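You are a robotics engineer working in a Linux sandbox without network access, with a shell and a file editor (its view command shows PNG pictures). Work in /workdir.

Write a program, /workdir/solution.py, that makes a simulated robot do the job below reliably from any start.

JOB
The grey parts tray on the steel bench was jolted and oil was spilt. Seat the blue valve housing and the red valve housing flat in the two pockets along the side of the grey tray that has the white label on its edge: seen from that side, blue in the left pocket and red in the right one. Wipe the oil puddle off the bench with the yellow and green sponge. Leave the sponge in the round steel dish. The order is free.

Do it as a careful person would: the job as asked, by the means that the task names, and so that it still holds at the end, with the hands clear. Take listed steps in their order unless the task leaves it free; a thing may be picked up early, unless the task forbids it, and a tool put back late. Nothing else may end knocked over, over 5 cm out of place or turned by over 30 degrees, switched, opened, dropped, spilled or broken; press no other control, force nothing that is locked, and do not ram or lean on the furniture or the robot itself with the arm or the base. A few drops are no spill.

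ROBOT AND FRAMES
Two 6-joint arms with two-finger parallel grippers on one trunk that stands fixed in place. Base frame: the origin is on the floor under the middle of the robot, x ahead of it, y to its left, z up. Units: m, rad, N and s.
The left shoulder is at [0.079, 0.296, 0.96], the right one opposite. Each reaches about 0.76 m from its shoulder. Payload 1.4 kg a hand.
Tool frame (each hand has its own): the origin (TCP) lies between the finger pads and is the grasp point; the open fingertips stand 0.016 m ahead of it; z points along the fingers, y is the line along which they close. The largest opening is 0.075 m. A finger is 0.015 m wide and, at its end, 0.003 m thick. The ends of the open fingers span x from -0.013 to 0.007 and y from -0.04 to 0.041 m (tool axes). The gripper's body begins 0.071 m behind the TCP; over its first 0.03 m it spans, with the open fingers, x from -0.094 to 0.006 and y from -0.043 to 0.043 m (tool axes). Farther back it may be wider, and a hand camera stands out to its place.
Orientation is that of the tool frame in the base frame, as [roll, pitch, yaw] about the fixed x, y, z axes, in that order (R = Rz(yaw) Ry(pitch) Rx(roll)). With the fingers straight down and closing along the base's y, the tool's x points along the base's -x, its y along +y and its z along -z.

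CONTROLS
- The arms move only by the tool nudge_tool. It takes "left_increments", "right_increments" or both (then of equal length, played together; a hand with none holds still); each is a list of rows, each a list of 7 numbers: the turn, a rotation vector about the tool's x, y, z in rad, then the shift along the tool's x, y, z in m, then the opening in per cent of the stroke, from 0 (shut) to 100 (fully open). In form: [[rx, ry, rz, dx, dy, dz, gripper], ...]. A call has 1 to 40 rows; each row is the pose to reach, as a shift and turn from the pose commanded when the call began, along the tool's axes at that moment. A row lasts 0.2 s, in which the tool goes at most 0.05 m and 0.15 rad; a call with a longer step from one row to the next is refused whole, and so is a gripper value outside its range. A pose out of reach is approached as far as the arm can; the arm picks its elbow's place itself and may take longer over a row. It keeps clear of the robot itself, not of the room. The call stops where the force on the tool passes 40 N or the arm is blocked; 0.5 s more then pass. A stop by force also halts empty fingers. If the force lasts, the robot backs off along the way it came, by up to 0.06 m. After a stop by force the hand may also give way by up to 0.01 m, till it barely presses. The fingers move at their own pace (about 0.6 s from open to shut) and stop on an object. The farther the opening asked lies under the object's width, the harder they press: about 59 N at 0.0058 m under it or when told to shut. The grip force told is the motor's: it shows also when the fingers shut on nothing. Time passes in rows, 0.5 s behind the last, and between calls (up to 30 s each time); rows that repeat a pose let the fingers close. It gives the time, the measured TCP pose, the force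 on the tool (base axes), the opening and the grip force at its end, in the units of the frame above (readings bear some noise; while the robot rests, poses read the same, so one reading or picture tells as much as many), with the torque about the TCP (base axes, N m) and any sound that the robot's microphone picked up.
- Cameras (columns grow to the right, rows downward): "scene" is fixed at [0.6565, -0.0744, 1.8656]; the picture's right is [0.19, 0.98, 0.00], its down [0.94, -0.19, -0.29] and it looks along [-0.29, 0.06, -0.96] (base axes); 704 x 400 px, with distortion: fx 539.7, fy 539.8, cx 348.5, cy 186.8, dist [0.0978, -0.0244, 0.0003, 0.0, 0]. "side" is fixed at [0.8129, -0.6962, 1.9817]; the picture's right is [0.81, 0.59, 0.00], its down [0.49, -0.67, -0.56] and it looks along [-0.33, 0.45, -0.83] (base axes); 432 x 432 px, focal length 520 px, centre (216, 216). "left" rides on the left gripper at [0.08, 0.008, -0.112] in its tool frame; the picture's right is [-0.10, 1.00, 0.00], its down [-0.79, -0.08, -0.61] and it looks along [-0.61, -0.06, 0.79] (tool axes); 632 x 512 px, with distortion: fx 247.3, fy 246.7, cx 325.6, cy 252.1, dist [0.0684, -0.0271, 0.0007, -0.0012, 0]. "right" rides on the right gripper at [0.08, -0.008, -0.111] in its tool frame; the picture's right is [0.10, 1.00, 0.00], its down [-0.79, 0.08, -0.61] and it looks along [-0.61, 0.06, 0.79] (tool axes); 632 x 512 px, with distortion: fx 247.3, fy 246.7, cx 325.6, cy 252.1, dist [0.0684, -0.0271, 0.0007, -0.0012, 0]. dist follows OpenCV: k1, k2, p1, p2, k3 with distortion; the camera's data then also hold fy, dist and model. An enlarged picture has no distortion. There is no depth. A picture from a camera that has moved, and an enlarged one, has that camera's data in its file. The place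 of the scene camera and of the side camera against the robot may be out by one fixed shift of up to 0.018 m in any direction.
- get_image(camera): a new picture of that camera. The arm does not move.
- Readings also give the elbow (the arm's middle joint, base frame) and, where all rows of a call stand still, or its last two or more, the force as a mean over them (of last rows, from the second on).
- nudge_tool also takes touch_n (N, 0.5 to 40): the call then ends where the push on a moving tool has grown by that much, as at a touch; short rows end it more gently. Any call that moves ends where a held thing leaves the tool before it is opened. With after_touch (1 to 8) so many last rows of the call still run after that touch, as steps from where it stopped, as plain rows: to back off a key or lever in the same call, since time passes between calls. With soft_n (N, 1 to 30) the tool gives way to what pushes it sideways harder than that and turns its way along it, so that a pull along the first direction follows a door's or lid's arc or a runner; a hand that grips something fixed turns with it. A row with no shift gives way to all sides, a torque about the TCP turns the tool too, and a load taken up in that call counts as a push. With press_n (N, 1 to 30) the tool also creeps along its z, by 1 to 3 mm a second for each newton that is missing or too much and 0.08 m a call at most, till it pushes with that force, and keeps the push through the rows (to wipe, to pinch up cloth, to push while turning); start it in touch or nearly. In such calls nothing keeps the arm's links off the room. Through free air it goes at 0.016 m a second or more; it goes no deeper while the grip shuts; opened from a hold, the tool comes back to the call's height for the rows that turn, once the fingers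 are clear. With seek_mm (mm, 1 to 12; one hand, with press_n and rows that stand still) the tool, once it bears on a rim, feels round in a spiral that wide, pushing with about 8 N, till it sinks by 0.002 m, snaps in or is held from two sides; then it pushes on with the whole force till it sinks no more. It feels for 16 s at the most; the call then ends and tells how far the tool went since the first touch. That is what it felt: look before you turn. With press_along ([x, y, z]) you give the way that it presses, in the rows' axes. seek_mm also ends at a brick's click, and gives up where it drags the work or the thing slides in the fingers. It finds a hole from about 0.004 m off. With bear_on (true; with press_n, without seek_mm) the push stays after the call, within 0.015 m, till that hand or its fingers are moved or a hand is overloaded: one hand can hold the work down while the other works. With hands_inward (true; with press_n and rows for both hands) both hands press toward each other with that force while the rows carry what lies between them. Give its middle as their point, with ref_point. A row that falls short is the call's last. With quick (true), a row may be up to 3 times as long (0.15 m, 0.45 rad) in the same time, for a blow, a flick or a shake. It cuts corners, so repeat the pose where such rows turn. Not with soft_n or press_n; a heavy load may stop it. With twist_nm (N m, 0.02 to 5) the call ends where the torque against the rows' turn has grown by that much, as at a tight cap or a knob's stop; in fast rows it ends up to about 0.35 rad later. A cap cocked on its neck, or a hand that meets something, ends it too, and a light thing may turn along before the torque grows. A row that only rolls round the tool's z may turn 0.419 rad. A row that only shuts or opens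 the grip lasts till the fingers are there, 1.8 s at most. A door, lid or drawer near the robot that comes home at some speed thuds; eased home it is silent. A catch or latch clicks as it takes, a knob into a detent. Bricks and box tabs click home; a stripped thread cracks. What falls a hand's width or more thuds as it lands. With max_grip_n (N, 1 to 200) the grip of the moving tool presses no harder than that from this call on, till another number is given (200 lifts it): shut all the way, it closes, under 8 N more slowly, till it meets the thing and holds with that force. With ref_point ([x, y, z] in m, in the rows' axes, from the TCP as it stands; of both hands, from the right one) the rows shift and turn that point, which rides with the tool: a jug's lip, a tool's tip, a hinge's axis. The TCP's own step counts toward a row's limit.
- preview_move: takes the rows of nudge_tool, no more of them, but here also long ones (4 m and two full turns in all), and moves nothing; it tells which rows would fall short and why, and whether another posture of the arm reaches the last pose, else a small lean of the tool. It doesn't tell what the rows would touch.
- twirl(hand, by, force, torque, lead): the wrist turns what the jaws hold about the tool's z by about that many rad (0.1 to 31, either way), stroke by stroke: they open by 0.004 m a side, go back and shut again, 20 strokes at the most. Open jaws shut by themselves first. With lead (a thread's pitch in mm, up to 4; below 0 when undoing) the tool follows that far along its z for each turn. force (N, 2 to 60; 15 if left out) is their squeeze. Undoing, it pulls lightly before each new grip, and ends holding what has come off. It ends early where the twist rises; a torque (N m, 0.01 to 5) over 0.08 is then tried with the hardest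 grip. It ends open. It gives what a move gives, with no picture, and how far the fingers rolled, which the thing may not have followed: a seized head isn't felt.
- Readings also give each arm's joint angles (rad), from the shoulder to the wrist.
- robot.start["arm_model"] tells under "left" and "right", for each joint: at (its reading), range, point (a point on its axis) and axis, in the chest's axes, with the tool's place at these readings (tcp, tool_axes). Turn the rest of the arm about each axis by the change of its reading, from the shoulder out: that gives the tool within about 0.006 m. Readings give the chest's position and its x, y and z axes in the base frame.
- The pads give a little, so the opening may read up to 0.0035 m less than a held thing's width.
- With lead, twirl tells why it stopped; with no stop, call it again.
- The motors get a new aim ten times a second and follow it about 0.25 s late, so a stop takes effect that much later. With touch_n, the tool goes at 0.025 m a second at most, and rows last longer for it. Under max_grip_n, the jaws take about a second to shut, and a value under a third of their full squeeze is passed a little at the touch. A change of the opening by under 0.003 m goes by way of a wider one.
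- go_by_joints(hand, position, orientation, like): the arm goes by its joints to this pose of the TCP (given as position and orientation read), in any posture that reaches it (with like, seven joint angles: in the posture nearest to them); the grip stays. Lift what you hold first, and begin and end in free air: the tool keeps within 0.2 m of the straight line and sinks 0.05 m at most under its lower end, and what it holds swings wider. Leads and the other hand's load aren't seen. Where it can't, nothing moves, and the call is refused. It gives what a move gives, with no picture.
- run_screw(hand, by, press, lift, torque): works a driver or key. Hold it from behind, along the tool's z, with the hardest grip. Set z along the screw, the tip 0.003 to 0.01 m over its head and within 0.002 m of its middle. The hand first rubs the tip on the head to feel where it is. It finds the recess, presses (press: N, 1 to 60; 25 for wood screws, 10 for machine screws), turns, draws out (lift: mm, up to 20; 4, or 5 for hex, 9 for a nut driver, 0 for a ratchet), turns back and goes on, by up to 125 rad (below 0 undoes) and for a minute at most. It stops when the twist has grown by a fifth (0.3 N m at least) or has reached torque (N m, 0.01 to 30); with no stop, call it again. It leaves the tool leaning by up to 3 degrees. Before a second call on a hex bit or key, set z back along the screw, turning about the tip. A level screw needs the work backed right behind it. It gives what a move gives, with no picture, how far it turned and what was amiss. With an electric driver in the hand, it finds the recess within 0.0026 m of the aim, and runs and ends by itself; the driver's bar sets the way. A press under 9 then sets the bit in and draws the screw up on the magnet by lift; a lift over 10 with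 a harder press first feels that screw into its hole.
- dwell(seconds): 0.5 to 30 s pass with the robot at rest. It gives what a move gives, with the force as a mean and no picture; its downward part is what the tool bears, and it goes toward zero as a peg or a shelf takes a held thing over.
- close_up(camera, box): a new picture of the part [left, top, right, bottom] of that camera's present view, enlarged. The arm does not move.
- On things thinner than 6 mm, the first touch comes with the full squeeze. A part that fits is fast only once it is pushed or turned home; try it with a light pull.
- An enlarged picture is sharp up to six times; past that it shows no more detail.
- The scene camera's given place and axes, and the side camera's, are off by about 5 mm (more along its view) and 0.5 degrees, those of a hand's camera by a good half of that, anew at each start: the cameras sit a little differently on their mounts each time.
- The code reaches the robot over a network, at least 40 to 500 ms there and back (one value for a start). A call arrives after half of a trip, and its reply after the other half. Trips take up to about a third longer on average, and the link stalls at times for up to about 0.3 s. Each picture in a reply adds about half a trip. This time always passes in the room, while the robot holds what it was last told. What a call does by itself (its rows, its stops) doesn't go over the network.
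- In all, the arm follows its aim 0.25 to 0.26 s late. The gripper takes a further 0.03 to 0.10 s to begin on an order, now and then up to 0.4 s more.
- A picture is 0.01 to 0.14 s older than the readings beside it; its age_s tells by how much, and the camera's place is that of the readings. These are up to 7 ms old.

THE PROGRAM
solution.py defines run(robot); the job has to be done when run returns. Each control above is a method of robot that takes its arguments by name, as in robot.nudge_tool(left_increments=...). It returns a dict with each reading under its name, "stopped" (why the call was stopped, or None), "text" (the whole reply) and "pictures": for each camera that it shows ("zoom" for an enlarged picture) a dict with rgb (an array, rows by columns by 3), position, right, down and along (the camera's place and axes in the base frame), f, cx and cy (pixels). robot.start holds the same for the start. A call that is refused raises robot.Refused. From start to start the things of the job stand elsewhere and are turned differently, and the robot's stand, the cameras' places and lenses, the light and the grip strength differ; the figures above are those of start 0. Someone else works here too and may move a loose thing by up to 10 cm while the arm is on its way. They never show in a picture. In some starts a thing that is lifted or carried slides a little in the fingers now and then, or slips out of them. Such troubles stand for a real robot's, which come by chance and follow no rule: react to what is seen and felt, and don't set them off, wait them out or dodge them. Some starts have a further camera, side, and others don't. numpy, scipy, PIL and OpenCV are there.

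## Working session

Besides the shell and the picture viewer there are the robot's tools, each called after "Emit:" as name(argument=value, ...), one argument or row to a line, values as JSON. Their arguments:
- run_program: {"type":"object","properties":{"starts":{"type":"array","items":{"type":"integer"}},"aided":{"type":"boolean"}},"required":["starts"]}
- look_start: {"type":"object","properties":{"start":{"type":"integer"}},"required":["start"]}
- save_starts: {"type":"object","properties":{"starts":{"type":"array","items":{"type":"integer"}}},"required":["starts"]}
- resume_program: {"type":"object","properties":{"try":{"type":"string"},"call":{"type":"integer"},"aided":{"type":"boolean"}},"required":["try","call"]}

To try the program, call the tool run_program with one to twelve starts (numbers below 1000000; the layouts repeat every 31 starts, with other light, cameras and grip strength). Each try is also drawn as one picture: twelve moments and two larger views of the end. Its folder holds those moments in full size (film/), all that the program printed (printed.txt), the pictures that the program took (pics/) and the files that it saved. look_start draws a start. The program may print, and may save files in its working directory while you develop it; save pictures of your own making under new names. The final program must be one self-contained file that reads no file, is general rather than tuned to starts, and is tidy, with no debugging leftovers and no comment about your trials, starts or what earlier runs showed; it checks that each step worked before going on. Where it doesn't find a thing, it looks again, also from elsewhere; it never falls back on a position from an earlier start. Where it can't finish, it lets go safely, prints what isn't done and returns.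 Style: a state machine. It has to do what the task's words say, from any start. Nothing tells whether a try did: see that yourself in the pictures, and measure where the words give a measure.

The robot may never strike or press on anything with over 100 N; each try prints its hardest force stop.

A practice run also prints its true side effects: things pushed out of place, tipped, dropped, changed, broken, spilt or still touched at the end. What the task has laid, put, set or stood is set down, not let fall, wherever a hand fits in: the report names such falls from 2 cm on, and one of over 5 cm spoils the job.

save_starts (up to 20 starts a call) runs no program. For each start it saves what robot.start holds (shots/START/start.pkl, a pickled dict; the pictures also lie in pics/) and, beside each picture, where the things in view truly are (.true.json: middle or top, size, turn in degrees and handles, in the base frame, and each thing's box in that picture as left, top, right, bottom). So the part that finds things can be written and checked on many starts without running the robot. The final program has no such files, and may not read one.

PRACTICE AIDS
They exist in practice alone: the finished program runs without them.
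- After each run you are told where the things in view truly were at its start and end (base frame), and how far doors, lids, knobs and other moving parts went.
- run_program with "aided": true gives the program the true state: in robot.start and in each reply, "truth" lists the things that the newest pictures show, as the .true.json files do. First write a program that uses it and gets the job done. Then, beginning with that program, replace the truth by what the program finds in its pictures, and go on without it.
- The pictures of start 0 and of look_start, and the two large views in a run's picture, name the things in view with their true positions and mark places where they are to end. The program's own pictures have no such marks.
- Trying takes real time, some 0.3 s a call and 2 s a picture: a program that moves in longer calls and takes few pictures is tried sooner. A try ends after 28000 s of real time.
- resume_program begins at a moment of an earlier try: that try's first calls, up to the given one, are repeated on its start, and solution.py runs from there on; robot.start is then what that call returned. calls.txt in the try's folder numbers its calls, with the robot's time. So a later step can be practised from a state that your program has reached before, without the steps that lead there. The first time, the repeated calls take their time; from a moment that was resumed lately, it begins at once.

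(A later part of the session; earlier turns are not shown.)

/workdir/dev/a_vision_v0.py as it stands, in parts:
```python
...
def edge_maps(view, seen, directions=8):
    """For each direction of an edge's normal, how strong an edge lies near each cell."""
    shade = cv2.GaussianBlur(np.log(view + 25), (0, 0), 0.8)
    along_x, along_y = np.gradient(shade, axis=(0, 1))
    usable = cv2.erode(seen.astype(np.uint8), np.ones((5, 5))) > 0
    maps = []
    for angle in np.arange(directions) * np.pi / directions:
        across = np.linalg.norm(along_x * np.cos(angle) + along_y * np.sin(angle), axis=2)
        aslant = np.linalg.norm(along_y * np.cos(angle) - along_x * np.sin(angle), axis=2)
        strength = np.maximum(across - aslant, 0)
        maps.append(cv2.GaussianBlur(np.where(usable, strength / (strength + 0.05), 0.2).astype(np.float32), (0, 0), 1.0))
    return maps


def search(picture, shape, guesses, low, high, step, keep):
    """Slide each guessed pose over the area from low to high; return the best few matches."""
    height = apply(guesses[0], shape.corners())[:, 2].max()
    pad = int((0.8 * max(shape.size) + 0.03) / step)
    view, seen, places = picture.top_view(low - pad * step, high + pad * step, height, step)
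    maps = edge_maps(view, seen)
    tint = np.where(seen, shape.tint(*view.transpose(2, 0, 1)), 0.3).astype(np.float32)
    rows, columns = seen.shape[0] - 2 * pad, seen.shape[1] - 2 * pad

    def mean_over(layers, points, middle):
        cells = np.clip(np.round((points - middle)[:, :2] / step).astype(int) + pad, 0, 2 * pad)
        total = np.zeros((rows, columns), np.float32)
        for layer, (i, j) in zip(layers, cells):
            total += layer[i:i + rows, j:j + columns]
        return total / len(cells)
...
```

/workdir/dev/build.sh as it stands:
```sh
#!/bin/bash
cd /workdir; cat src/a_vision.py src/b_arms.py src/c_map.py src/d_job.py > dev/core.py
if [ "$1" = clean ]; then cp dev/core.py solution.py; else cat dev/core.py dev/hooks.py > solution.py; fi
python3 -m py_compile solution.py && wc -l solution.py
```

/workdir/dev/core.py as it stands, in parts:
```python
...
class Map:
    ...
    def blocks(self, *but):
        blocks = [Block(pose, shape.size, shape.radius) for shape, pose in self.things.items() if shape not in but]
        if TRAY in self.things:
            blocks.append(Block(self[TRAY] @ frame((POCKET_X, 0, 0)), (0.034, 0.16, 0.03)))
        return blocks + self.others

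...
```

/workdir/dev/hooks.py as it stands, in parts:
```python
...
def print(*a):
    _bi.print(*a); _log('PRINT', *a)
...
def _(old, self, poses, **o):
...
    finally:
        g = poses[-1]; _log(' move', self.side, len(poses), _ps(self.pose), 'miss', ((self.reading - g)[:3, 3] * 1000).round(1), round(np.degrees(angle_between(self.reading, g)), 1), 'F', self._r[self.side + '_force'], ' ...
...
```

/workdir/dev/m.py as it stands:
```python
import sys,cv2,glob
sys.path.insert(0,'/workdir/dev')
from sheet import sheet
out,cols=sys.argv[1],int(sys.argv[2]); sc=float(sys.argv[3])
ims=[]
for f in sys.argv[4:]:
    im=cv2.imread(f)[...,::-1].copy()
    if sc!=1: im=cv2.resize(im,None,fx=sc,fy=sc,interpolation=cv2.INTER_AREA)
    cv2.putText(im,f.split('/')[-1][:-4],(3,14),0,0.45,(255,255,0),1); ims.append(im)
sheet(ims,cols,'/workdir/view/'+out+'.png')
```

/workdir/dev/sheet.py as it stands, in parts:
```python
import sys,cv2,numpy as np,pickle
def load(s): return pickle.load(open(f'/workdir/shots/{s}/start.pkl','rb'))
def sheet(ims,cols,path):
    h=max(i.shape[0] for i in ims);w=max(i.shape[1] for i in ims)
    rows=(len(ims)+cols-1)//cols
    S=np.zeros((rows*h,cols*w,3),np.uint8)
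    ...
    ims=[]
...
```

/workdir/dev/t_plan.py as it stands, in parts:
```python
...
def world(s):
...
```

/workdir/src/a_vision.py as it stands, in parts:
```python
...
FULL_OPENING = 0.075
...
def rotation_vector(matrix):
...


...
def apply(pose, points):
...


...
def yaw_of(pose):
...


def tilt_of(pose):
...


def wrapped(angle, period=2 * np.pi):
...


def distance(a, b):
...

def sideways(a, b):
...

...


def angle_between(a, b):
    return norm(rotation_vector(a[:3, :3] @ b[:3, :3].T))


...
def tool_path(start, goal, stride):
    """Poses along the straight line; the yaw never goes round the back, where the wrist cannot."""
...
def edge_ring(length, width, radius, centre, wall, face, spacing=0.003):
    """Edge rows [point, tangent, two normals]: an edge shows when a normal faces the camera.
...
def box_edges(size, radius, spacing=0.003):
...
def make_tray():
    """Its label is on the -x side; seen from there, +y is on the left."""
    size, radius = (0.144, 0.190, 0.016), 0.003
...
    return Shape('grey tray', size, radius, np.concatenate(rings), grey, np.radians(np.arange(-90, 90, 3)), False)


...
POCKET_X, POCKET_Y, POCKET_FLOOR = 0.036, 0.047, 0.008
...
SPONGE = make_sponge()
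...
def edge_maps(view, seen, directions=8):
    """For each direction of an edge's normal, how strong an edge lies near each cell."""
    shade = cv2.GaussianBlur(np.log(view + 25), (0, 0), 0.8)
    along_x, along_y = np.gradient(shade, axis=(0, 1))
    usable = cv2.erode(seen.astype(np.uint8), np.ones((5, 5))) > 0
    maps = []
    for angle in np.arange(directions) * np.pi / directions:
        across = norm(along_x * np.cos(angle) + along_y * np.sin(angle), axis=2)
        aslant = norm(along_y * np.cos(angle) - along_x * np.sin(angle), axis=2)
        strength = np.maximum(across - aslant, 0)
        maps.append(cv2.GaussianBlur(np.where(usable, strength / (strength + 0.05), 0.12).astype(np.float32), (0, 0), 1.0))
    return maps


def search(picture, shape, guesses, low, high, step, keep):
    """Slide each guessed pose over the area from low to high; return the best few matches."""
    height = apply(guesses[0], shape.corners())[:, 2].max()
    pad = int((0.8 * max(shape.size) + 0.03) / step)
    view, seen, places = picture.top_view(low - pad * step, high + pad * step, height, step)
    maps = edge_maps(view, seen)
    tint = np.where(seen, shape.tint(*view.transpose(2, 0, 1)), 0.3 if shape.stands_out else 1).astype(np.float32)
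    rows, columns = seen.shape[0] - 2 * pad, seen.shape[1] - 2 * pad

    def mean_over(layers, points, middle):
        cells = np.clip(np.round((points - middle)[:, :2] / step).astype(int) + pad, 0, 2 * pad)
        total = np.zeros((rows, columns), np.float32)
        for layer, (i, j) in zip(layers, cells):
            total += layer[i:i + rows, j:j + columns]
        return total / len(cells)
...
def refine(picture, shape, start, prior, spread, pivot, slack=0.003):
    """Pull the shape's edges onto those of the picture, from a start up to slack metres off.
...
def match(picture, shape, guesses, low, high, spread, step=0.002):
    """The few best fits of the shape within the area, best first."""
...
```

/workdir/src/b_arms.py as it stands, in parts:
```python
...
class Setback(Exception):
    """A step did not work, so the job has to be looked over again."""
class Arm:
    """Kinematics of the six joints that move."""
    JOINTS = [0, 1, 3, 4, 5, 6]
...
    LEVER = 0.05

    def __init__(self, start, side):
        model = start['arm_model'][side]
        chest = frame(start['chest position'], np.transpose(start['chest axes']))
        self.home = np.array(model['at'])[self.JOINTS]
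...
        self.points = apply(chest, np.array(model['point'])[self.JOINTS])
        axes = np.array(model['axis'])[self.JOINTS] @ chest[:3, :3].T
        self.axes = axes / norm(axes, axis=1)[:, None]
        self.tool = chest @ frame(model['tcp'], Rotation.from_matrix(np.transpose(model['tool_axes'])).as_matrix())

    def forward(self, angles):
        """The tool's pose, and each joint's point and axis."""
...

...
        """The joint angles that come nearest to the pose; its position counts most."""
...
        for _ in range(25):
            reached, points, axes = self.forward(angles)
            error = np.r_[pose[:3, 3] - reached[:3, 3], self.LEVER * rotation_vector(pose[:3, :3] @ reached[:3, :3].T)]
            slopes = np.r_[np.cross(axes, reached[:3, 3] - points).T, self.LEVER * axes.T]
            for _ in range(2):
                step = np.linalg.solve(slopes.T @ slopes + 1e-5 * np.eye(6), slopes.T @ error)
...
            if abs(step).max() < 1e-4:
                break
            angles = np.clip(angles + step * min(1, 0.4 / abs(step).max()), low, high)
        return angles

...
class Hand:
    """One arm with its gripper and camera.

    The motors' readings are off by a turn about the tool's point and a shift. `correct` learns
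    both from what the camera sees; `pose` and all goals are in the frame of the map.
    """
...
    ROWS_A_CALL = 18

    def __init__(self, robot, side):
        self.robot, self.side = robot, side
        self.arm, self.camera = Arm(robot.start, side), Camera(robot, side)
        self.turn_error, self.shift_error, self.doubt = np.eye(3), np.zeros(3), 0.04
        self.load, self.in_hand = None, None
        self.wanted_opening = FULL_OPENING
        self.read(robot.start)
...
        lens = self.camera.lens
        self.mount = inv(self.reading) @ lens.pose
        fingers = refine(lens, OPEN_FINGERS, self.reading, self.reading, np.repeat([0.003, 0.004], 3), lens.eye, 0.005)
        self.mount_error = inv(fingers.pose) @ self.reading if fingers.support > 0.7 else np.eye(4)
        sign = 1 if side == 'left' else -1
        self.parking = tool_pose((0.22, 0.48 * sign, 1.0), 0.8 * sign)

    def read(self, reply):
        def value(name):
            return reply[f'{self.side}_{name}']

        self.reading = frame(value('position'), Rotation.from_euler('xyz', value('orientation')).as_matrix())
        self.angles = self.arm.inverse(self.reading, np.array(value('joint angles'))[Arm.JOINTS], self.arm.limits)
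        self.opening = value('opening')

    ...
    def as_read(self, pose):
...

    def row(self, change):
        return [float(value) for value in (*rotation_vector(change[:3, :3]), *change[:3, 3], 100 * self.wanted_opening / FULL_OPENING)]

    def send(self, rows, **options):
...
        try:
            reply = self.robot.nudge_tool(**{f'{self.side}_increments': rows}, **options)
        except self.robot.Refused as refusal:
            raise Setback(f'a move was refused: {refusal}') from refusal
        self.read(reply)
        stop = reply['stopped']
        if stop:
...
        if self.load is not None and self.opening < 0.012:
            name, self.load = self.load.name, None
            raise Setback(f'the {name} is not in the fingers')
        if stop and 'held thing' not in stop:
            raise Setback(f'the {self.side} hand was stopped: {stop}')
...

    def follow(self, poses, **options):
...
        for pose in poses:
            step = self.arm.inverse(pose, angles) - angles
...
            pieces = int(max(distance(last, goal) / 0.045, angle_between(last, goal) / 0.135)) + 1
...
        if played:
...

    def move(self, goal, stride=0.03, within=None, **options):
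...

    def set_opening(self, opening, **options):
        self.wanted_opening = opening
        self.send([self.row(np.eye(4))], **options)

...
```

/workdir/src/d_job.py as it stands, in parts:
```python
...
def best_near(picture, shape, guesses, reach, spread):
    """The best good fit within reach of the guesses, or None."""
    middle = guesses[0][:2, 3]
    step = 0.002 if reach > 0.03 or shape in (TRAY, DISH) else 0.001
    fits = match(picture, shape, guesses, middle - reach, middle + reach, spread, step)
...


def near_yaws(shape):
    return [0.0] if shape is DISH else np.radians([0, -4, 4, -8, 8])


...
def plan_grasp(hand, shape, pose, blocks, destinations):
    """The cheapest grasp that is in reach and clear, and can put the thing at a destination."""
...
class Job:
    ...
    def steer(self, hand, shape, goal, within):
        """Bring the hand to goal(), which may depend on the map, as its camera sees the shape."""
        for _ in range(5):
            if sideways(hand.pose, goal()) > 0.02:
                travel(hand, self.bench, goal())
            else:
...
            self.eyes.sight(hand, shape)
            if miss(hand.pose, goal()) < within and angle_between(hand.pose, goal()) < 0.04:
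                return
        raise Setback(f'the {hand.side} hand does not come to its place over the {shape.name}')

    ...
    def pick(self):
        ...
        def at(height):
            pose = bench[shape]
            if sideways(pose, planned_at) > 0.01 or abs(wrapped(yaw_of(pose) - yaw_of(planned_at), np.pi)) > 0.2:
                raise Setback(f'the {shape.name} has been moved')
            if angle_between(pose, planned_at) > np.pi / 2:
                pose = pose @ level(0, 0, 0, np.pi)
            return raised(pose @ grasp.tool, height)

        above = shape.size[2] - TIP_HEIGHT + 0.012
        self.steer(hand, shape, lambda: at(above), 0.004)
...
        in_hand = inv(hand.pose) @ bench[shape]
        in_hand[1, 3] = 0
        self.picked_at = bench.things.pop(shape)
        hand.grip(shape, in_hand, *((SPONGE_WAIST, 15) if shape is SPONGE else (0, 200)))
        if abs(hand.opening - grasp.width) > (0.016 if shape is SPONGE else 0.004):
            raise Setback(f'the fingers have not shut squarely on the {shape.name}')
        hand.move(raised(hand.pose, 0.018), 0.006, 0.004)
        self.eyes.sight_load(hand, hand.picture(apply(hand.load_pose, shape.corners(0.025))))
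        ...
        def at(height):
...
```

```bash
cd /workdir; python3 - <<'E'
s=open('src/b_arms.py').read()
s=s.replace("KEEP_OFF_LIMITS = np.array([0.03, 0.03, 0.2, 0.02, 0.03, 0.03])","KEEP_OFF_LIMITS = np.array([0.05, 0.05, 0.36, 0.04, 0.05, 0.05])")
s=s.replace('''        limits = np.array(model['range'])[self.JOINTS]
        self.low, self.high = limits[:, 0] + self.KEEP_OFF_LIMITS, limits[:, 1] - self.KEEP_OFF_LIMITS
''','''        self.limits = np.array(model['range'])[self.JOINTS].T
        self.low, self.high = self.limits + [self.KEEP_OFF_LIMITS, -self.KEEP_OFF_LIMITS]
''')
s=s.replace('''    def inverse(self, pose, seed):
        """The joint angles that come nearest to the pose; its position counts most."""
        angles = np.clip(seed, self.low, self.high)
''','''    def inverse(self, pose, seed, limits=None):
        """The joint angles that come nearest to the pose; its position counts most."""
        low, high = (self.low, self.high) if limits is None else limits
        angles = np.clip(seed, low, high)
''')
s=s.replace("slopes[:, ((angles <= self.low) & (step < 0)) | ((angles >= self.high) & (step > 0))] = 0","slopes[:, ((angles <= low) & (step < 0)) | ((angles >= high) & (step > 0))] = 0")
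s=s.replace("0.4 / abs(step).max()), self.low, self.high)","0.4 / abs(step).max()), low, high)")
s=s.replace('''    FRICTION_BAND = np.array([3.5, 11, 6, 3.5, 5, 4.5]) / 1000
''','''    FRICTION_LAG = np.array([3.5, 12.5, 6.5, 3.5, 5.5, 4.5]) / 1000
    FULL_LAG_FROM = np.array([5, 3, 4, 10, 4, 3]) / 1000
''')
s=s.replace("self.aim, self.slack = self.angles, np.zeros(6)\n        lens","self.lead = np.zeros(6)\n        lens")
s=s.replace("np.array(value('joint angles'))[Arm.JOINTS])","np.array(value('joint angles'))[Arm.JOINTS], self.arm.limits)")
a=s.index("    def send("); b=s.index("    def set_opening")
s=s[:a]+'''    def row(self, change):
        return [float(value) for value in (*rotation_vector(change[:3, :3]), *change[:3, 3], 100 * self.wanted_opening / FULL_OPENING)]

    def send(self, rows, **options):
        """Returns whether all rows were played."""
        try:
            reply = self.robot.nudge_tool(**{f'{self.side}_increments': rows}, **options)
        except self.robot.Refused as refusal:
            raise Setback(f'a move was refused: {refusal}') from refusal
        self.read(reply)
        stop = reply['stopped']
        if stop:
            self.lead = np.zeros(6)
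        if self.load is not None and self.opening < 0.012:
            name, self.load = self.load.name, None
            raise Setback(f'the {name} is not in the fingers')
        if stop and 'held thing' not in stop:
            raise Setback(f'the {self.side} hand was stopped: {stop}')
        return not stop

    def follow(self, poses, **options):
        """Pass through poses as read, aiming each joint ahead by what its friction makes it lag."""
        angles, aim = self.angles, self.angles + self.lead
        origin = last = self.arm.forward(aim)[0]
        rows, recent = [], 0
        for pose in poses:
            step = self.arm.inverse(pose, angles) - angles
            angles, recent = angles + step, 0.7 * recent + step
            lag = self.FRICTION_LAG * np.tanh(recent / self.FULL_LAG_FROM)
            goal = self.arm.forward(angles + lag)[0]
            pieces = int(max(distance(last, goal) / 0.045, angle_between(last, goal) / 0.135)) + 1
            rows += [self.row(inv(origin) @ self.arm.forward(part)[0]) for part in np.linspace(aim, angles + lag, pieces + 1)[1:]]
            aim, last = angles + lag, goal
        played = self.send(rows, **options)
        if played:
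            short = angles - self.angles
            self.lead = lag + 0.5 * short * min(1, 0.02 / (abs(short).max() + 1e-9))
        return played

    def move(self, goal, stride=0.03, within=None, **options):
        """Go straight to the goal, or as near as the arm can, and correct till within that distance."""
        goal = self.as_read(goal)
        path = tool_path(self.reading, goal, stride)[1:]
        while len(path) > self.ROWS_A_CALL:
            self.follow(path[:self.ROWS_A_CALL], **options)
            path = tool_path(self.reading, goal, stride)[1:][-(len(path) - self.ROWS_A_CALL):]
        for _ in range(4):
            played = self.follow(path, **options)
            nearest = self.arm.forward(self.arm.inverse(goal, self.angles))[0]
            if played and (within is None or miss(self.reading, nearest) < within):
                break
            path = tool_path(self.reading, goal, stride)[1:]

'''+s[b:]
open('src/b_arms.py','w').write(s)

s=open('src/a_vision.py').read()
s=s.replace('''def angle_between(''','''def miss(a, b):
    """The distance between two poses, with their difference in height counted by half."""
    return np.hypot(sideways(a, b), (a[2, 3] - b[2, 3]) / 2)


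def angle_between(''')
s=s.replace('''    for x, y in product((-POCKET_X, POCKET_X), (-POCKET_Y, POCKET_Y)):
        rings.append(edge_ring(0.034, 0.066, 0.005, (x, y, size[2]), 0, 1))
        rings.append(edge_ring(0.034, 0.066, 0.005, (x, y, POCKET_FLOOR), -1, 0))
''','''    for y in (-POCKET_Y, POCKET_Y):
        rings.append(edge_ring(0.034, 0.066, 0.005, (-POCKET_X, y, size[2]), 0, 1))
        rings.append(edge_ring(0.034, 0.066, 0.005, (-POCKET_X, y, POCKET_FLOOR), -1, 0))
''').replace("rings = box_edges(size, radius, 0.005)","rings = box_edges(size, radius, 0.004)")
s=s.replace("shape.tint(*view.transpose(2, 0, 1)), 0.3)","shape.tint(*view.transpose(2, 0, 1)), 0.3 if shape.stands_out else 1)")
s=s.replace("strength / (strength + 0.05), 0.2)","strength / (strength + 0.05), 0.12)")
open('src/a_vision.py','w').write(s)

s=open('src/d_job.py').read()
s=s.replace('''    fits = match(picture, shape, guesses, middle - reach, middle + reach, spread, step)
    return next((fit for fit in fits if fit.good), None)
''','''    fits = match(picture, shape, guesses, middle - reach, middle + reach, spread, step)
    fits.append(refine(picture, shape, guesses[0], guesses[0], spread, apply(guesses[0], shape.top), 0.004))
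    return max((fit for fit in fits if fit.good), key=lambda fit: fit.score, default=None)
''').replace("np.radians([-8, -4, 0, 4, 8])","np.radians([0, -4, 4, -8, 8])")
s=s.replace("if distance(hand.pose, goal()) < within and","if miss(hand.pose, goal()) < within and").replace("hand.move(goal(), 0.008, within / 2)","hand.move(goal(), 0.008, 0.7 * within)")
s=s.replace("self.steer(hand, shape, lambda: at(0), 0.003)","self.steer(hand, shape, lambda: at(0), 0.002)")
s=s.replace("        hand.move(at(above), 0.015)\n","")
s=s.replace("lambda: at(above), 0.003","lambda: at(above), 0.004")
open('src/d_job.py','w').write(s)
s=open('dev/hooks.py').read()
s=s.replace("    try: old(self, poses, **o)","    try: return old(self, poses, **o)")
open('dev/hooks.py','w').write(s)
E
dev/build.sh; cat > dev/t_far.py <<'E'
from t_plan import *
for s in(0,9,12,14,18,26,30):
    j=world(s); p=j.bench[SPONGE]; o=[]
    for h in(j.right,j.left):
        d=p[:2,3]-h.arm.points[0][:2]; rel=np.degrees(wrapped(yaw_of(p)-np.arctan2(d[1],d[0]),np.pi))
        for blocks in(j.bench.blocks(SPONGE),[]):
            g,c=plan_grasp(h,SPONGE,p,blocks,[p])
            o.append(f'{h.side} d{norm(d):.3f} rel{rel:4.0f} '+('NONE' if g is None else f'c{c:5.1f} lean{180-np.degrees(tilt_of(g.tool)):3.0f} roll{np.degrees(np.arcsin(g.tool[2,1])):3.0f}'))
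    print(s,p[:2,3],' | '.join(o),flush=True)
E
cd dev; python3 t_far.py
```

```text
1423 solution.py
0 [0.557 0.019] right d0.591 rel -41 c 32.2 lean 36 roll  0 | right d0.591 rel -41 c 32.2 lean 36 roll  0 | left d0.571 rel  21 c 18.6 lean 24 roll  0 | left d0.571 rel  21 c 18.6 lean 24 roll  0
9 [0.569 0.021] right d0.602 rel  23 c 28.4 lean 32 roll  0 | right d0.602 rel  23 c 28.4 lean 32 roll  0 | left d0.580 rel  84 c104.0 lean 38 roll-11 | left d0.580 rel  84 c104.0 lean 38 roll-11
12 [ 0.618 -0.081] right d0.600 rel  81 NONE | right d0.600 rel  81 NONE | left d0.676 rel -43 NONE | left d0.676 rel -43 NONE
14 [ 0.591 -0.068] right d0.579 rel  61 c 35.9 lean 28 roll  0 | right d0.579 rel  61 c 35.9 lean 28 roll  0 | left d0.646 rel -60 NONE | left d0.646 rel -60 c104.9 lean 38 roll-11
18 [0.48  0.066] right d0.557 rel -49 c 22.9 lean 28 roll  0 | right d0.557 rel -49 c 22.9 lean 28 roll  0 | left d0.481 rel  21 c  2.5 lean  4 roll  0 | left d0.481 rel  21 c  2.5 lean  4 roll  0
26 [0.527 0.029] right d0.571 rel  42 c 24.7 lean 28 roll  0 | right d0.571 rel  42 c 24.7 lean 28 roll  0 | left d0.540 rel -73 c 12.7 lean  4 roll -4 | left d0.540 rel -73 c 12.7 lean  4 roll -4
30 [ 0.653 -0.073] right d0.635 rel  52 NONE | right d0.635 rel  52 NONE | left d0.701 rel -75 NONE | left d0.701 rel -75 NONE
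```

Emit:
run_program(
  starts=[3,7],
)

```text
start 3: the program ran to its end; ended at 191 s after 106 calls; force stops 0; side effects: sponge was laid on the spill, not wiped over it; picture: runs/010_start3/film.png
truly, at the start (base frame, m): valve housing middle [0.405, 0.153, 0.811], turned -2.0 degrees; grey tray first pocket top [0.424, 0.377, 0.808], turned -90.0 degrees; valve housing middle [0.504, 0.136, 0.811], turned -69.0 degrees; grey tray second pocket top [0.424, 0.283, 0.808], turned -90.0 degrees; sponge middle [0.363, 0.069, 0.816]; screw dish top [0.405, -0.389, 0.814], turned 100.0 degrees; part tray middle [0.46, 0.33, 0.808], turned -90.0 degrees; valve housing middle [0.496, 0.283, 0.819], turned -90.0 degrees; valve housing middle [0.496, 0.377, 0.819], turned -90.0 degrees; steel parts dish middle [0.405, -0.389, 0.821], turned 100.0 degrees; part tray middle [0.662, 0.15, 0.808], turned -92.0 degrees; dust plug middle [0.698, 0.209, 0.835], turned -92.0 degrees; code reader middle [0.674, -0.149, 0.883], turned -160.0 degrees; valve housing middle [0.7, 0.196, 0.819], turned -92.0 degrees; dust plug middle [0.695, 0.115, 0.835], turned -92.0 degrees
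truly, at the end (base frame, m): valve housing middle [0.405, 0.153, 0.811], turned -2.0 degrees; grey tray first pocket top [0.424, 0.377, 0.808], turned -90.0 degrees; valve housing middle [0.504, 0.136, 0.811], turned -69.0 degrees; grey tray second pocket top [0.424, 0.283, 0.808], turned -90.0 degrees; sponge middle [0.363, 0.069, 0.816]; screw dish top [0.405, -0.389, 0.814], turned 100.0 degrees; part tray middle [0.46, 0.33, 0.808], turned -90.0 degrees; valve housing middle [0.496, 0.377, 0.819], turned -90.0 degrees; valve housing middle [0.496, 0.283, 0.819], turned -90.0 degrees; steel parts dish middle [0.405, -0.389, 0.821], turned 100.0 degrees; dust plug middle [0.698, 0.209, 0.835], turned -92.0 degrees; part tray middle [0.662, 0.15, 0.808], turned -92.0 degrees; valve housing middle [0.7, 0.196, 0.819], turned -92.0 degrees; reset button middle [0.645, 0.628, 0.862], slid to -0.0 (shut 0.0, open 0.004); dust plug middle [0.695, 0.115, 0.835], turned -92.0 degrees; valve housing middle [0.696, 0.102, 0.819], turned -92.0 degrees
truly, parts that move: cell lamp switch turns from 0 (shut) to 90 (open) degrees: 90 at the start, 90 to 90 on the way, 90 at the end; start button slides from 0 (shut) to 4 (open) mm: -0 at the start, -0 to -0 on the way, -0 at the end; reset button slides from 0 (shut) to 4 (open) mm: -0 at the start, -0 to -0 on the way, -0 at the end
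READ_LABEL: the left camera does not show the grey tray
READ_LABEL: the left camera does not show the grey tray
READ_LABEL: the left camera does not show the grey tray
READ_LABEL: the left camera does not show the grey tray
READ_LABEL: the left camera does not show the grey tray
READ_LABEL: the left camera does not show the grey tray
READ_LABEL: the left camera does not show the grey tray
READ_LABEL: the left camera does not show the grey tray
READ_LABEL: the left camera does not show the grey tray
READ_LABEL: the left camera does not show the grey tray
READ_LABEL: the left camera does not show the grey tray
READ_LABEL: the left camera does not show the grey tray
READ_LABEL: the left camera does not show the grey tray
READ_LABEL: the left camera does not show the grey tray
READ_LABEL: the left camera does not show the grey tray
READ_LABEL: the left camera does not show the grey tray
READ_LABEL: the left camera does not show the grey tray
READ_LABEL: the left camera does not show the grey tray
READ_LABEL: the left camera does not show the grey tray
READ_LABEL: the left camera does not show the grey tray
Not done: the blue housing is not seated; the red housing is not seated; the oil is not wiped up and the sponge is not in the dish
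calls 106 clock 189.9 cpu 24

start 7: the program ran to its end; ended at 144 s after 115 calls; force stops 0; side effects: none; picture: runs/010_start7/film.png
truly, at the start (base frame, m): valve housing middle [0.434, 0.1, 0.811], turned 66.0 degrees; grey tray first pocket top [0.424, 0.327, 0.808], turned -90.0 degrees; valve housing middle [0.535, 0.114, 0.811], turned 177.0 degrees; grey tray second pocket top [0.424, 0.233, 0.808], turned -90.0 degrees; sponge middle [0.353, -0.011, 0.816]; screw dish top [0.432, -0.313, 0.814], turned 71.0 degrees; valve housing middle [0.496, 0.233, 0.819], turned -90.0 degrees; part tray middle [0.46, 0.28, 0.808], turned -90.0 degrees; valve housing middle [0.496, 0.327, 0.819], turned -90.0 degrees; steel parts dish middle [0.432, -0.313, 0.821], turned 71.0 degrees; part tray middle [0.662, 0.1, 0.808], turned -92.0 degrees; dust plug middle [0.698, 0.159, 0.835], turned -92.0 degrees; dust plug middle [0.695, 0.065, 0.835], turned -92.0 degrees; valve housing middle [0.7, 0.146, 0.819], turned -92.0 degrees; valve housing middle [0.696, 0.052, 0.819], turned -92.0 degrees; code reader middle [0.674, -0.199, 0.883], turned -160.0 degrees
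truly, at the end (base frame, m): valve housing middle [0.424, 0.327, 0.819], turned -90.0 degrees; grey tray first pocket top [0.424, 0.327, 0.808], turned -90.0 degrees; valve housing middle [0.423, 0.233, 0.819], turned -90.0 degrees; grey tray second pocket top [0.424, 0.233, 0.808], turned -90.0 degrees; sponge middle [0.428, -0.313, 0.83]; screw dish top [0.432, -0.313, 0.814], turned 71.0 degrees; steel parts dish middle [0.432, -0.313, 0.821], turned 71.0 degrees; valve housing middle [0.496, 0.327, 0.819], turned -90.0 degrees; part tray middle [0.46, 0.28, 0.808], turned -90.0 degrees; valve housing middle [0.496, 0.233, 0.819], turned -90.0 degrees; cell lamp switch middle [0.645, 0.482, 0.867], turned to 90.0 degrees (shut 0.0, open 90.0); tools drawer middle [0.483, -0.399, 0.647], slid to 0.0 (shut 0.0, open 0.4); start button middle [0.645, 0.532, 0.862], slid to -0.0 (shut 0.0, open 0.004)
truly, parts that move: cell lamp switch turns from 0 (shut) to 90 (open) degrees: 90 at the start, 90 to 90 on the way, 90 at the end; start button slides from 0 (shut) to 4 (open) mm: -0 at the start, -0 to -0 on the way, -0 at the end; tools drawer slides from 0 (shut) to 400 (open) mm: 0 at the start, 0 to 0 on the way, 0 at the end; reset button slides from 0 (shut) to 4 (open) mm: -0 at the start, -0 to -0 on the way, -0 at the end; shuttle switch turns from 0 (shut) to 90 (open) degrees: 0 at the start, 0 to 0 on the way, 0 at the end; spares drawer slides from 0 (shut) to 400 (open) mm: 0 at the start, 0 to 0 on the way, 0 at the end
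oil 1518 []
The job is done.
calls 115 clock 143.6 cpu 14
```

```bash
cd /workdir; sed -n '4,26p' runs/010_start3/log.txt | cut -c1-170; echo; grep -v "map \|others" runs/010_start7/log.txt | sed -n '9,200p' | cut -c1-175 | grep -n "" | sed -n '1,48p;112,160p'; P=runs/010_start3; python3 dev/m.py a 2 1 $(ls $P/*BAD* | sed -n '1p;2p')
```

```text
[  4    6.6]    fit grey tray 0.01 OK  s0.97 c1.00 v1.00 (465.3,341.4,813.3) yaw0.5 tilt0.1
[  5    6.6]    fit steel dish 0.01 OK  s0.93 c1.00 v1.00 (415.9,-377.2,813.3) yaw-0.5 tilt0.1
[  6    6.6]    fit sponge 0.01 OK  s0.93 c1.00 v1.00 (372.8,78.7,828.8) yaw43.8 tilt0.0
[  7    6.6]    fit blue housing 0.01 OK  s0.94 c0.87 v1.00 (410.2,166.4,799.1) yaw178.5 tilt0.0
[  8    6.6]    fit red housing 0.01 OK  s0.93 c0.90 v1.00 (510.5,148.4,809.0) yaw111.5 tilt0.0
[  9    6.6]    map grey tray (464.7,345.6,800.0) yaw0.5 tilt0.0
[  9    6.6]    map steel dish (414.5,-382.3,800.0) yaw-0.5 tilt0.0
[  9    6.6]    map sponge (368.8,80.6,800.0) yaw43.8 tilt0.0
[  9    6.6]    map blue housing (410.3,166.3,800.0) yaw178.5 tilt0.0
[  9    6.6]    map red housing (510.5,149.6,800.0) yaw111.5 tilt0.0
[  9    6.6]    others [([0.619, 0.166], [0.045, 0.192, 0.045])]
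[  9    6.6]    oil 1225 [ 0.369 -0.13 ] [ 0.445 -0.034]
[  9    6.6] STATE CHOOSE None
[  9    6.6] STATE READ_LABEL None
[ 10   16.4]  move left 9 (364.5,345.1,889.4) yaw-179.4 tilt19.8 miss [-0.2  0.3 -0.6] 0.3 F [-2.8, 0.0, 1.5] open 0.075 0.1  
[ 11   16.4]    fit grey tray 0.04 BAD s0.41 c1.00 v0.86 (450.8,337.8,803.8) yaw-1.4 tilt1.9
[ 11   16.4]    fit grey tray 0.13 BAD s0.34 c1.00 v0.88 (448.8,338.1,801.8) yaw-5.0 tilt1.3
[ 11   16.4] PRINT READ_LABEL: the left camera does not show the grey tray
[ 11   16.4] STATE RECOVER None
[ 12   19.1]  move left 5 (364.5,345.2,941.3) yaw-179.4 tilt20.3 miss [0.  0.1 1.9] 0.5 F [2.2, 2.5, -3.2] open 0.075 0.0  
[ 12   19.1] STATE SURVEY None
[ 13   21.8]  move left 9 (219.9,480.2,999.8) yaw-134.1 tilt0.2 miss [-0.1  0.2 -0.2] 0.2 F [-2.7, -4.1, -3.1] open 0.075 0.0  
[ 14   21.8]    fit grey tray 0.02 OK  s0.84 c1.00 v1.00 (464.6,341.4,811.8) yaw0.5 tilt0.0

1:[  9    6.6]    oil 1518 [ 0.349 -0.188] [ 0.431 -0.088]
2:[  9    6.6] STATE CHOOSE None
3:[  9    6.6] STATE READ_LABEL None
4:[ 10   13.3]  move left 9 (355.2,280.7,889.4) yaw-179.5 tilt19.6 miss [ 1.4 -3.  -0.6] 0.9 F [-2.2, 0.9, 2.1] open 0.0751 0.1  
5:[ 11   13.3]    fit grey tray 0.04 OK  s0.84 c1.00 v0.81 (462.2,278.6,801.6) yaw0.1 tilt1.0
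6:[ 11   13.3]    err left [-6.8  5.   0.2] [ 0.2  1.  -0.4]
7:[ 12   13.3] STATE CHOOSE None
8:[ 12   13.3]    plan left blue housing (426.6,103.2,800.0) yaw-114.2 tilt0.0 tool (425.8,101.3,826.5) yaw-114.2 tilt0.0 open 0.054 w 0.028 base 0.0 2.4 0.1s
9:[ 12   13.3]    plan left red housing (527.9,117.1,800.0) yaw-3.3 tilt0.0 tool (524.8,117.2,826.6) yaw176.7 tilt8.0 open 0.054 w 0.028 base 4.6 5.0 0.2s
10:[ 12   13.3]    plan right sponge (346.8,-7.6,800.0) yaw45.5 tilt0.0 tool (345.4,-9.1,826.5) yaw-134.5 tilt0.0 open 0.075 w 0.032 base 0.0 3.2 0.1s
11:[ 12   13.3] STATE PICK blue housing
12:[ 12   13.3]    plan left blue housing (426.6,103.2,800.0) yaw-114.2 tilt0.0 tool (425.8,101.3,826.5) yaw-114.2 tilt0.0 open 0.054 w 0.028 base 0.0 2.4 0.1s
13:[ 13   17.3]  move left 12 (424.0,101.6,885.3) yaw-114.8 tilt0.3 miss [-1.7  0.3 -1.2] 0.7 F [-8.8, 4.8, -1.7] open 0.0751 0.0  
14:[ 14   17.3]    fit blue housing 0.04 OK  s0.97 c0.87 v1.00 (425.0,100.4,798.7) yaw-114.3 tilt2.6
15:[ 14   17.3]    err left [-8.   5.1  1.5] [ 2.  -0.9 -0.3]
16:[ 14   17.3]    plan left blue housing (426.6,103.2,800.0) yaw-114.2 tilt0.0 tool (425.8,101.3,826.5) yaw-114.2 tilt0.0 open 0.054 w 0.028 base 0.0 0.1 0.2s
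17:[ 15   19.3]  move left 5 (422.9,100.5,851.5) yaw-114.1 tilt0.3 miss [-2.9 -0.9  1.5] 0.4 F [-2.3, 1.0, 0.3] open 0.054 0.1  
18:[ 16   20.1]  move left 1 (425.6,100.4,850.0) yaw-114.1 tilt0.2 miss [-0.2 -1.  -0. ] 0.2 F [-4.0, 1.9, 0.0] open 0.054 0.2  
19:[ 17   20.1]    fit blue housing 0.015 OK  s0.96 c0.90 v1.00 (426.6,104.8,801.2) yaw-114.0 tilt0.4
20:[ 17   20.1]    err left [-7.7  3.5  0.3] [ 1.9 -0.5 -0.5]
21:[ 18   21.6]  move left 3 (425.2,100.5,826.7) yaw-114.2 tilt0.2 miss [-0.6 -0.9  0.2] 0.2 F [0.2, -0.2, 1.4] open 0.054 0.1  
22:[ 19   21.6]    fit blue housing 0.015 OK  s0.96 c0.90 v1.00 (426.3,102.6,799.9) yaw-114.3 tilt0.2
23:[ 19   21.6]    err left [-7.4  4.1  0.4] [ 1.8 -0.4 -0.5]
24:[ 20   23.0]  grip (0,) 0.0273 51.9 (425.0,102.3,824.6) yaw-114.1 tilt0.3 
25:[ 21   24.4]  move left 4 (423.9,102.2,841.8) yaw-114.3 tilt0.6 miss [-1.1 -0.1 -0.8] 0.4 F [0.3, -0.5, -3.1] open 0.0273 51.9  
26:[ 22   24.4]    load s0.96 c0.90 (423.6,104.0,817.5) yaw-114.0 tilt0.6 inhand [-1.5  0.7 24.3] dturn [-0.3 -0.  -0.3]
27:[ 22   24.4] STATE SEAT blue housing
28:[ 23   25.7]  move left 2 (424.3,102.2,856.8) yaw-114.3 tilt0.5 miss [0.4 0.  0. ] 0.2 F [0.4, -0.2, -3.2] open 0.0273 52.4  
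29:[ 24   30.0]  move left 18 (419.7,248.6,856.2) yaw145.2 tilt1.2 miss [-0.1 -1.3 -0.9] 0.3 F [8.2, -2.2, -0.8] open 0.0273 51.6  
30:[ 25   32.5]  move left 10 (419.3,330.9,856.8) yaw89.7 tilt0.1 miss [ 1.9 -1.  -0.5] 0.4 F [5.0, -1.4, -1.5] open 0.0273 52.3  
31:[ 26   32.5]    load s0.89 c0.89 (419.3,328.1,831.7) yaw90.4 tilt1.6 inhand [-2.7  0.1 25.1] dturn [-0.6 -1.2 -0.5]
32:[ 26   32.5]    fit grey tray 0.04 OK  s0.91 c1.00 v0.56 (454.0,286.1,800.2) yaw-0.2 tilt2.2
33:[ 26   32.5]    err left [-6.3  3.1 -0.5] [-0.   0.9 -0.6]
34:[ 27   33.9]  move left 2 (417.4,332.3,846.7) yaw89.0 tilt1.3 miss [-0.9 -0.3  0.6] 0.5 F [-2.5, 0.6, 1.2] open 0.0273 51.8  
35:[ 28   33.9]    load s0.94 c0.93 (416.9,330.3,822.6) yaw88.9 tilt1.3 inhand [-2.3 -0.1 24.1] dturn [0.9 0.7 0.8]
36:[ 28   33.9]    fit grey tray 0.015 OK  s0.93 c1.00 v0.28 (453.6,281.4,799.5) yaw-0.4 tilt0.1
37:[ 28   33.9]    err left [-6.1  4.8  0.2] [ 0.1  1.  -0.5]
38:[ 29   35.1]  move left 1 (417.8,333.4,843.9) yaw89.6 tilt0.5 miss [-0.2  0.9 -1.2] 0.3 F [6.8, -1.2, -2.3] open 0.0273 52.2  
39:[ 30   36.0]  move left 1 (419.1,333.0,845.7) yaw89.8 tilt0.8 miss [1.1 0.5 0.6] 0.2 F [5.1, 0.0, -1.8] open 0.0273 52.6  
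40:[ 31   36.8]  move left 1 (418.4,333.7,845.6) yaw89.9 tilt0.8 miss [0.4 1.2 0.5] 0.1 F [4.0, -0.7, -0.8] open 0.0273 52.3  
41:[ 32   37.6]  move left 1 (418.4,333.2,845.5) yaw89.9 tilt0.9 miss [0.4 0.7 0.4] 0.2 F [0.8, 0.1, -0.1] open 0.0273 51.7  
42:[ 33   37.6]    load s0.94 c0.92 (418.6,331.1,821.8) yaw89.8 tilt0.2 inhand [-2.4 -0.  23.7] dturn [-0. -0.  0.]
43:[ 33   37.6]    fit grey tray 0.015 OK  s0.93 c1.00 v0.28 (454.0,283.0,800.5) yaw-0.3 tilt0.2
44:[ 33   37.6]    err left [-6.4  5.  -0.4] [ 0.1  0.8 -0.4]
45:[ 34   39.4]  move left 4 (418.4,332.9,833.8) yaw89.9 tilt0.8 miss [0.4 0.3 0.7] 0.2 F [-0.3, -0.4, 0.8] open 0.0273 52.4  
46:[ 35   39.4]    load s0.94 c0.91 (418.4,331.6,811.4) yaw89.8 tilt0.9 inhand [-1.5 -0.  22.4] dturn [-0.   0.7 -0.1]
47:[ 35   39.4]    fit grey tray 0.015 OK  s0.98 c1.00 v0.22 (453.9,283.1,800.2) yaw-0.2 tilt0.3
48:[ 35   39.4]    err left [-6.2  5.1 -0.2] [ 0.3  1.1 -0.5]
112:[ 72   82.6]    fit grey tray 0.015 OK  s0.97 c0.89 v0.28 (454.0,281.3,799.1) yaw-0.4 tilt0.1
113:[ 72   82.6]    err left [-5.7  1.9  0.2] [ 0.4  0.6 -0.8]
114:[ 73   84.1]  grip (0.0413,) 0.0413 0.0 (417.6,232.9,833.3) yaw-90.2 tilt12.0 
115:[ 74   85.5]  move left 4 (420.2,232.4,865.4) yaw-89.9 tilt12.0 miss [ 2.6 -0.5  2.1] 0.6 F [-0.1, 0.0, -3.1] open 0.0413 0.1  
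116:[ 75   85.5]    fit grey tray 0.015 OK  s0.98 c0.86 v0.29 (453.9,281.4,800.6) yaw-0.5 tilt0.0
117:[ 75   85.5]    err left [-5.4  2.1 -0.3] [ 0.3  0.6 -0.7]
118:[ 75   85.5]    fit red housing 0.015 OK  s0.85 c0.89 v1.00 (416.9,233.8,808.5) yaw89.9 tilt0.8
119:[ 75   85.5] STATE SURVEY red housing
120:[ 76   87.0]  move left 2 (422.0,232.9,880.5) yaw-89.7 tilt12.0 miss [1.5 0.3 0.6] 0.3 F [0.2, -0.6, -2.7] open 0.0413 0.0  
121:[ 77   90.0]  move left 12 (221.6,482.0,1000.4) yaw-133.8 tilt0.3 miss [1.6 2.  0.4] 0.5 F [-3.1, -4.0, -2.9] open 0.0413 0.0  
122:[ 78   90.0]    fit grey tray 0.02 OK  s0.87 c0.55 v1.00 (455.8,278.8,812.8) yaw-0.4 tilt0.0
123:[ 78   90.0]    fit steel dish 0.02 OK  s0.93 c1.00 v1.00 (421.9,-312.7,798.3) yaw3.9 tilt0.0
124:[ 78   90.0]    fit sponge 0.02 OK  s0.86 c1.00 v1.00 (356.2,-5.1,838.7) yaw45.2 tilt0.0
125:[ 78   90.0]    fit blue housing 0.02 OK  s0.95 c0.94 v1.00 (417.2,331.4,802.6) yaw90.1 tilt0.0
126:[ 78   90.0]    fit red housing 0.02 OK  s0.96 c0.90 v1.00 (415.2,236.0,802.1) yaw90.6 tilt0.8
127:[ 78   90.0]    oil 1518 [ 0.349 -0.188] [ 0.431 -0.088]
128:[ 78   90.0] STATE CHOOSE red housing
129:[ 78   90.0]    plan right sponge (346.8,-7.9,800.0) yaw45.2 tilt0.0 tool (345.3,-9.3,826.5) yaw-134.8 tilt0.0 open 0.075 w 0.032 base 0.0 3.2 0.1s
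130:[ 78   90.0] STATE PICK sponge
131:[ 78   90.0]    plan right sponge (346.8,-7.9,800.0) yaw45.2 tilt0.0 tool (345.3,-9.3,826.5) yaw-134.8 tilt0.0 open 0.075 w 0.032 base 0.0 3.2 0.1s
132:[ 79   94.6]  move right 17 (344.5,-10.4,887.0) yaw-135.0 tilt0.3 miss [-0.8 -1.   0.5] 0.4 F [2.3, 0.0, 0.2] open 0.0751 0.0  
133:[ 80   94.6]    fit sponge 0.04 OK  s0.94 c1.00 v1.00 (344.0,-7.7,803.6) yaw47.6 tilt0.8
134:[ 80   94.6]    err right [-4.6  5.8 -3.6] [-0.7 -0.3 -2.4]
135:[ 80   94.6]    plan right sponge (346.8,-7.9,800.0) yaw45.2 tilt0.0 tool (345.3,-9.3,826.5) yaw-134.8 tilt0.0 open 0.075 w 0.032 base 0.0 0.1 0.1s
136:[ 81   96.1]  move right 3 (345.8,-11.1,861.4) yaw-134.8 tilt0.2 miss [ 0.5 -1.7  1.4] 0.2 F [0.8, 1.9, 2.5] open 0.0751 0.0  
137:[ 82   96.1]    fit sponge 0.015 OK  s0.84 c1.00 v1.00 (347.7,-7.8,799.8) yaw45.2 tilt0.9
138:[ 82   96.1]    err right [-5.7  6.7 -3.4] [-1.6 -0.5 -2.4]
139:[ 83   98.0]  move right 5 (345.2,-9.2,825.6) yaw-134.9 tilt0.5 miss [-0.2  0.2 -0.9] 0.5 F [2.7, 3.0, 1.4] open 0.0751 0.0  
140:[ 84   98.0]    fit sponge 0.015 OK  s0.78 c0.98 v0.68 (348.0,-6.2,798.8) yaw45.6 tilt2.1
141:[ 84   98.0]    err right [-7.1  6.  -2.1] [-3.7 -0.9 -2.7]
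142:[ 85   99.0]  move right 1 (343.5,-11.3,823.3) yaw-134.7 tilt0.7 miss [-1.9 -1.9 -3.2] 0.7 F [1.3, 2.7, -1.7] open 0.0751 0.2  
143:[ 86   99.8]  move right 1 (344.8,-8.4,826.5) yaw-134.7 tilt0.1 miss [-0.6  1.  -0. ] 0.1 F [-0.5, -0.2, -2.7] open 0.0751 0.1  
144:[ 87   99.8]    fit sponge 0.015 OK  s0.76 c0.99 v0.68 (346.7,-7.3,800.6) yaw45.1 tilt0.5
145:[ 87   99.8]    err right [-6.9  5.3 -2.7] [-3.6 -0.4 -2.6]
146:[ 88  104.1]  grip (0.032,) 0.0359 9.3 (346.7,-7.6,830.9) yaw-134.7 tilt0.7 
147:[ 89  106.0]  move right 4 (346.0,-8.3,843.4) yaw-134.6 tilt0.5 miss [-0.7 -0.7 -5.5] 0.3 F [0.2, 0.3, -2.6] open 0.0335 9.5  
148:[ 90  106.0]    load s0.33 c0.81 (347.4,-6.6,817.5) yaw45.2 tilt0.3 inhand [-2.1  0.  25.9] dturn [-0.  0.  0.]
149:[ 90  106.0] STATE WIPE sponge
150:[ 91  107.4]  move right 3 (346.2,-8.1,872.9) yaw-134.6 tilt0.5 miss [ 0.2  0.2 -3. ] 0.0 F [0.3, 0.8, -1.7] open 0.0335 9.8  
151:[ 92  110.0]  move right 10 (373.6,-195.7,876.5) yaw-179.6 tilt0.4 miss [ 1.6 -2.5  0.6] 0.2 F [4.8, 0.7, 0.2] open 0.0335 9.4  
152:[ 93  111.2]  move right 3 (370.0,-193.5,839.8) yaw-179.6 tilt0.4 miss [-2.  -0.3 -1.1] 0.4 F [0.4, -1.3, 1.4] open 0.0335 9.2  
153:[ 94  112.4]  move right 3 (370.0,-194.1,829.4) yaw-179.9 tilt0.9 miss [-2.  -0.9  3.5] 0.7 F [-0.6, -0.2, 3.3] open 0.0335 9.9  
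154:[ 95  116.0]  move right 15 (375.0,-62.1,823.3) yaw-180.0 tilt1.0 miss [ 3.  -8.9 -2.6] 1.5 F [-4.1, -5.9, 5.1] open 0.0338 11.0 {'press_n': 4, 'press_along': [-0.014947103178
155:[ 96  117.2]  move right 3 (376.0,-60.7,833.9) yaw-179.9 tilt0.7 miss [  1.    1.4 -14.4] 0.4 F [0.2, -0.3, -1.7] open 0.0335 9.9  
156:[ 97  118.6]  move right 4 (377.0,-58.9,875.2) yaw-179.9 tilt0.7 miss [ 1.   1.8 -3.7] 0.1 F [-0.7, -1.1, -2.3] open 0.0335 9.6  
157:[ 98  120.6]  move right 7 (401.1,-190.9,877.4) yaw-179.9 tilt0.9 miss [-2.9  2.3 -1.5] 0.5 F [6.2, 2.1, -0.4] open 0.0335 8.9  
158:[ 99  122.0]  move right 4 (402.3,-191.3,839.8) yaw-179.9 tilt1.1 miss [-1.7  1.9 -1.1] 0.6 F [0.5, 0.2, 1.5] open 0.0335 9.5  
159:[100  123.2]  move right 3 (402.0,-191.7,830.2) yaw-179.9 tilt0.8 miss [-2.   1.5  4.3] 0.3 F [-0.9, 0.4, 3.5] open 0.0335 10.1  
160:[101  126.6]  move right 14 (406.8,-61.7,823.2) yaw180.0 tilt1.0 miss [ 2.8 -8.5 -2.7] 1.5 F [-6.8, -7.9, 5.3] open 0.0338 10.4 {'press_n': 4, 'press_along': [-0.0049043962678
```

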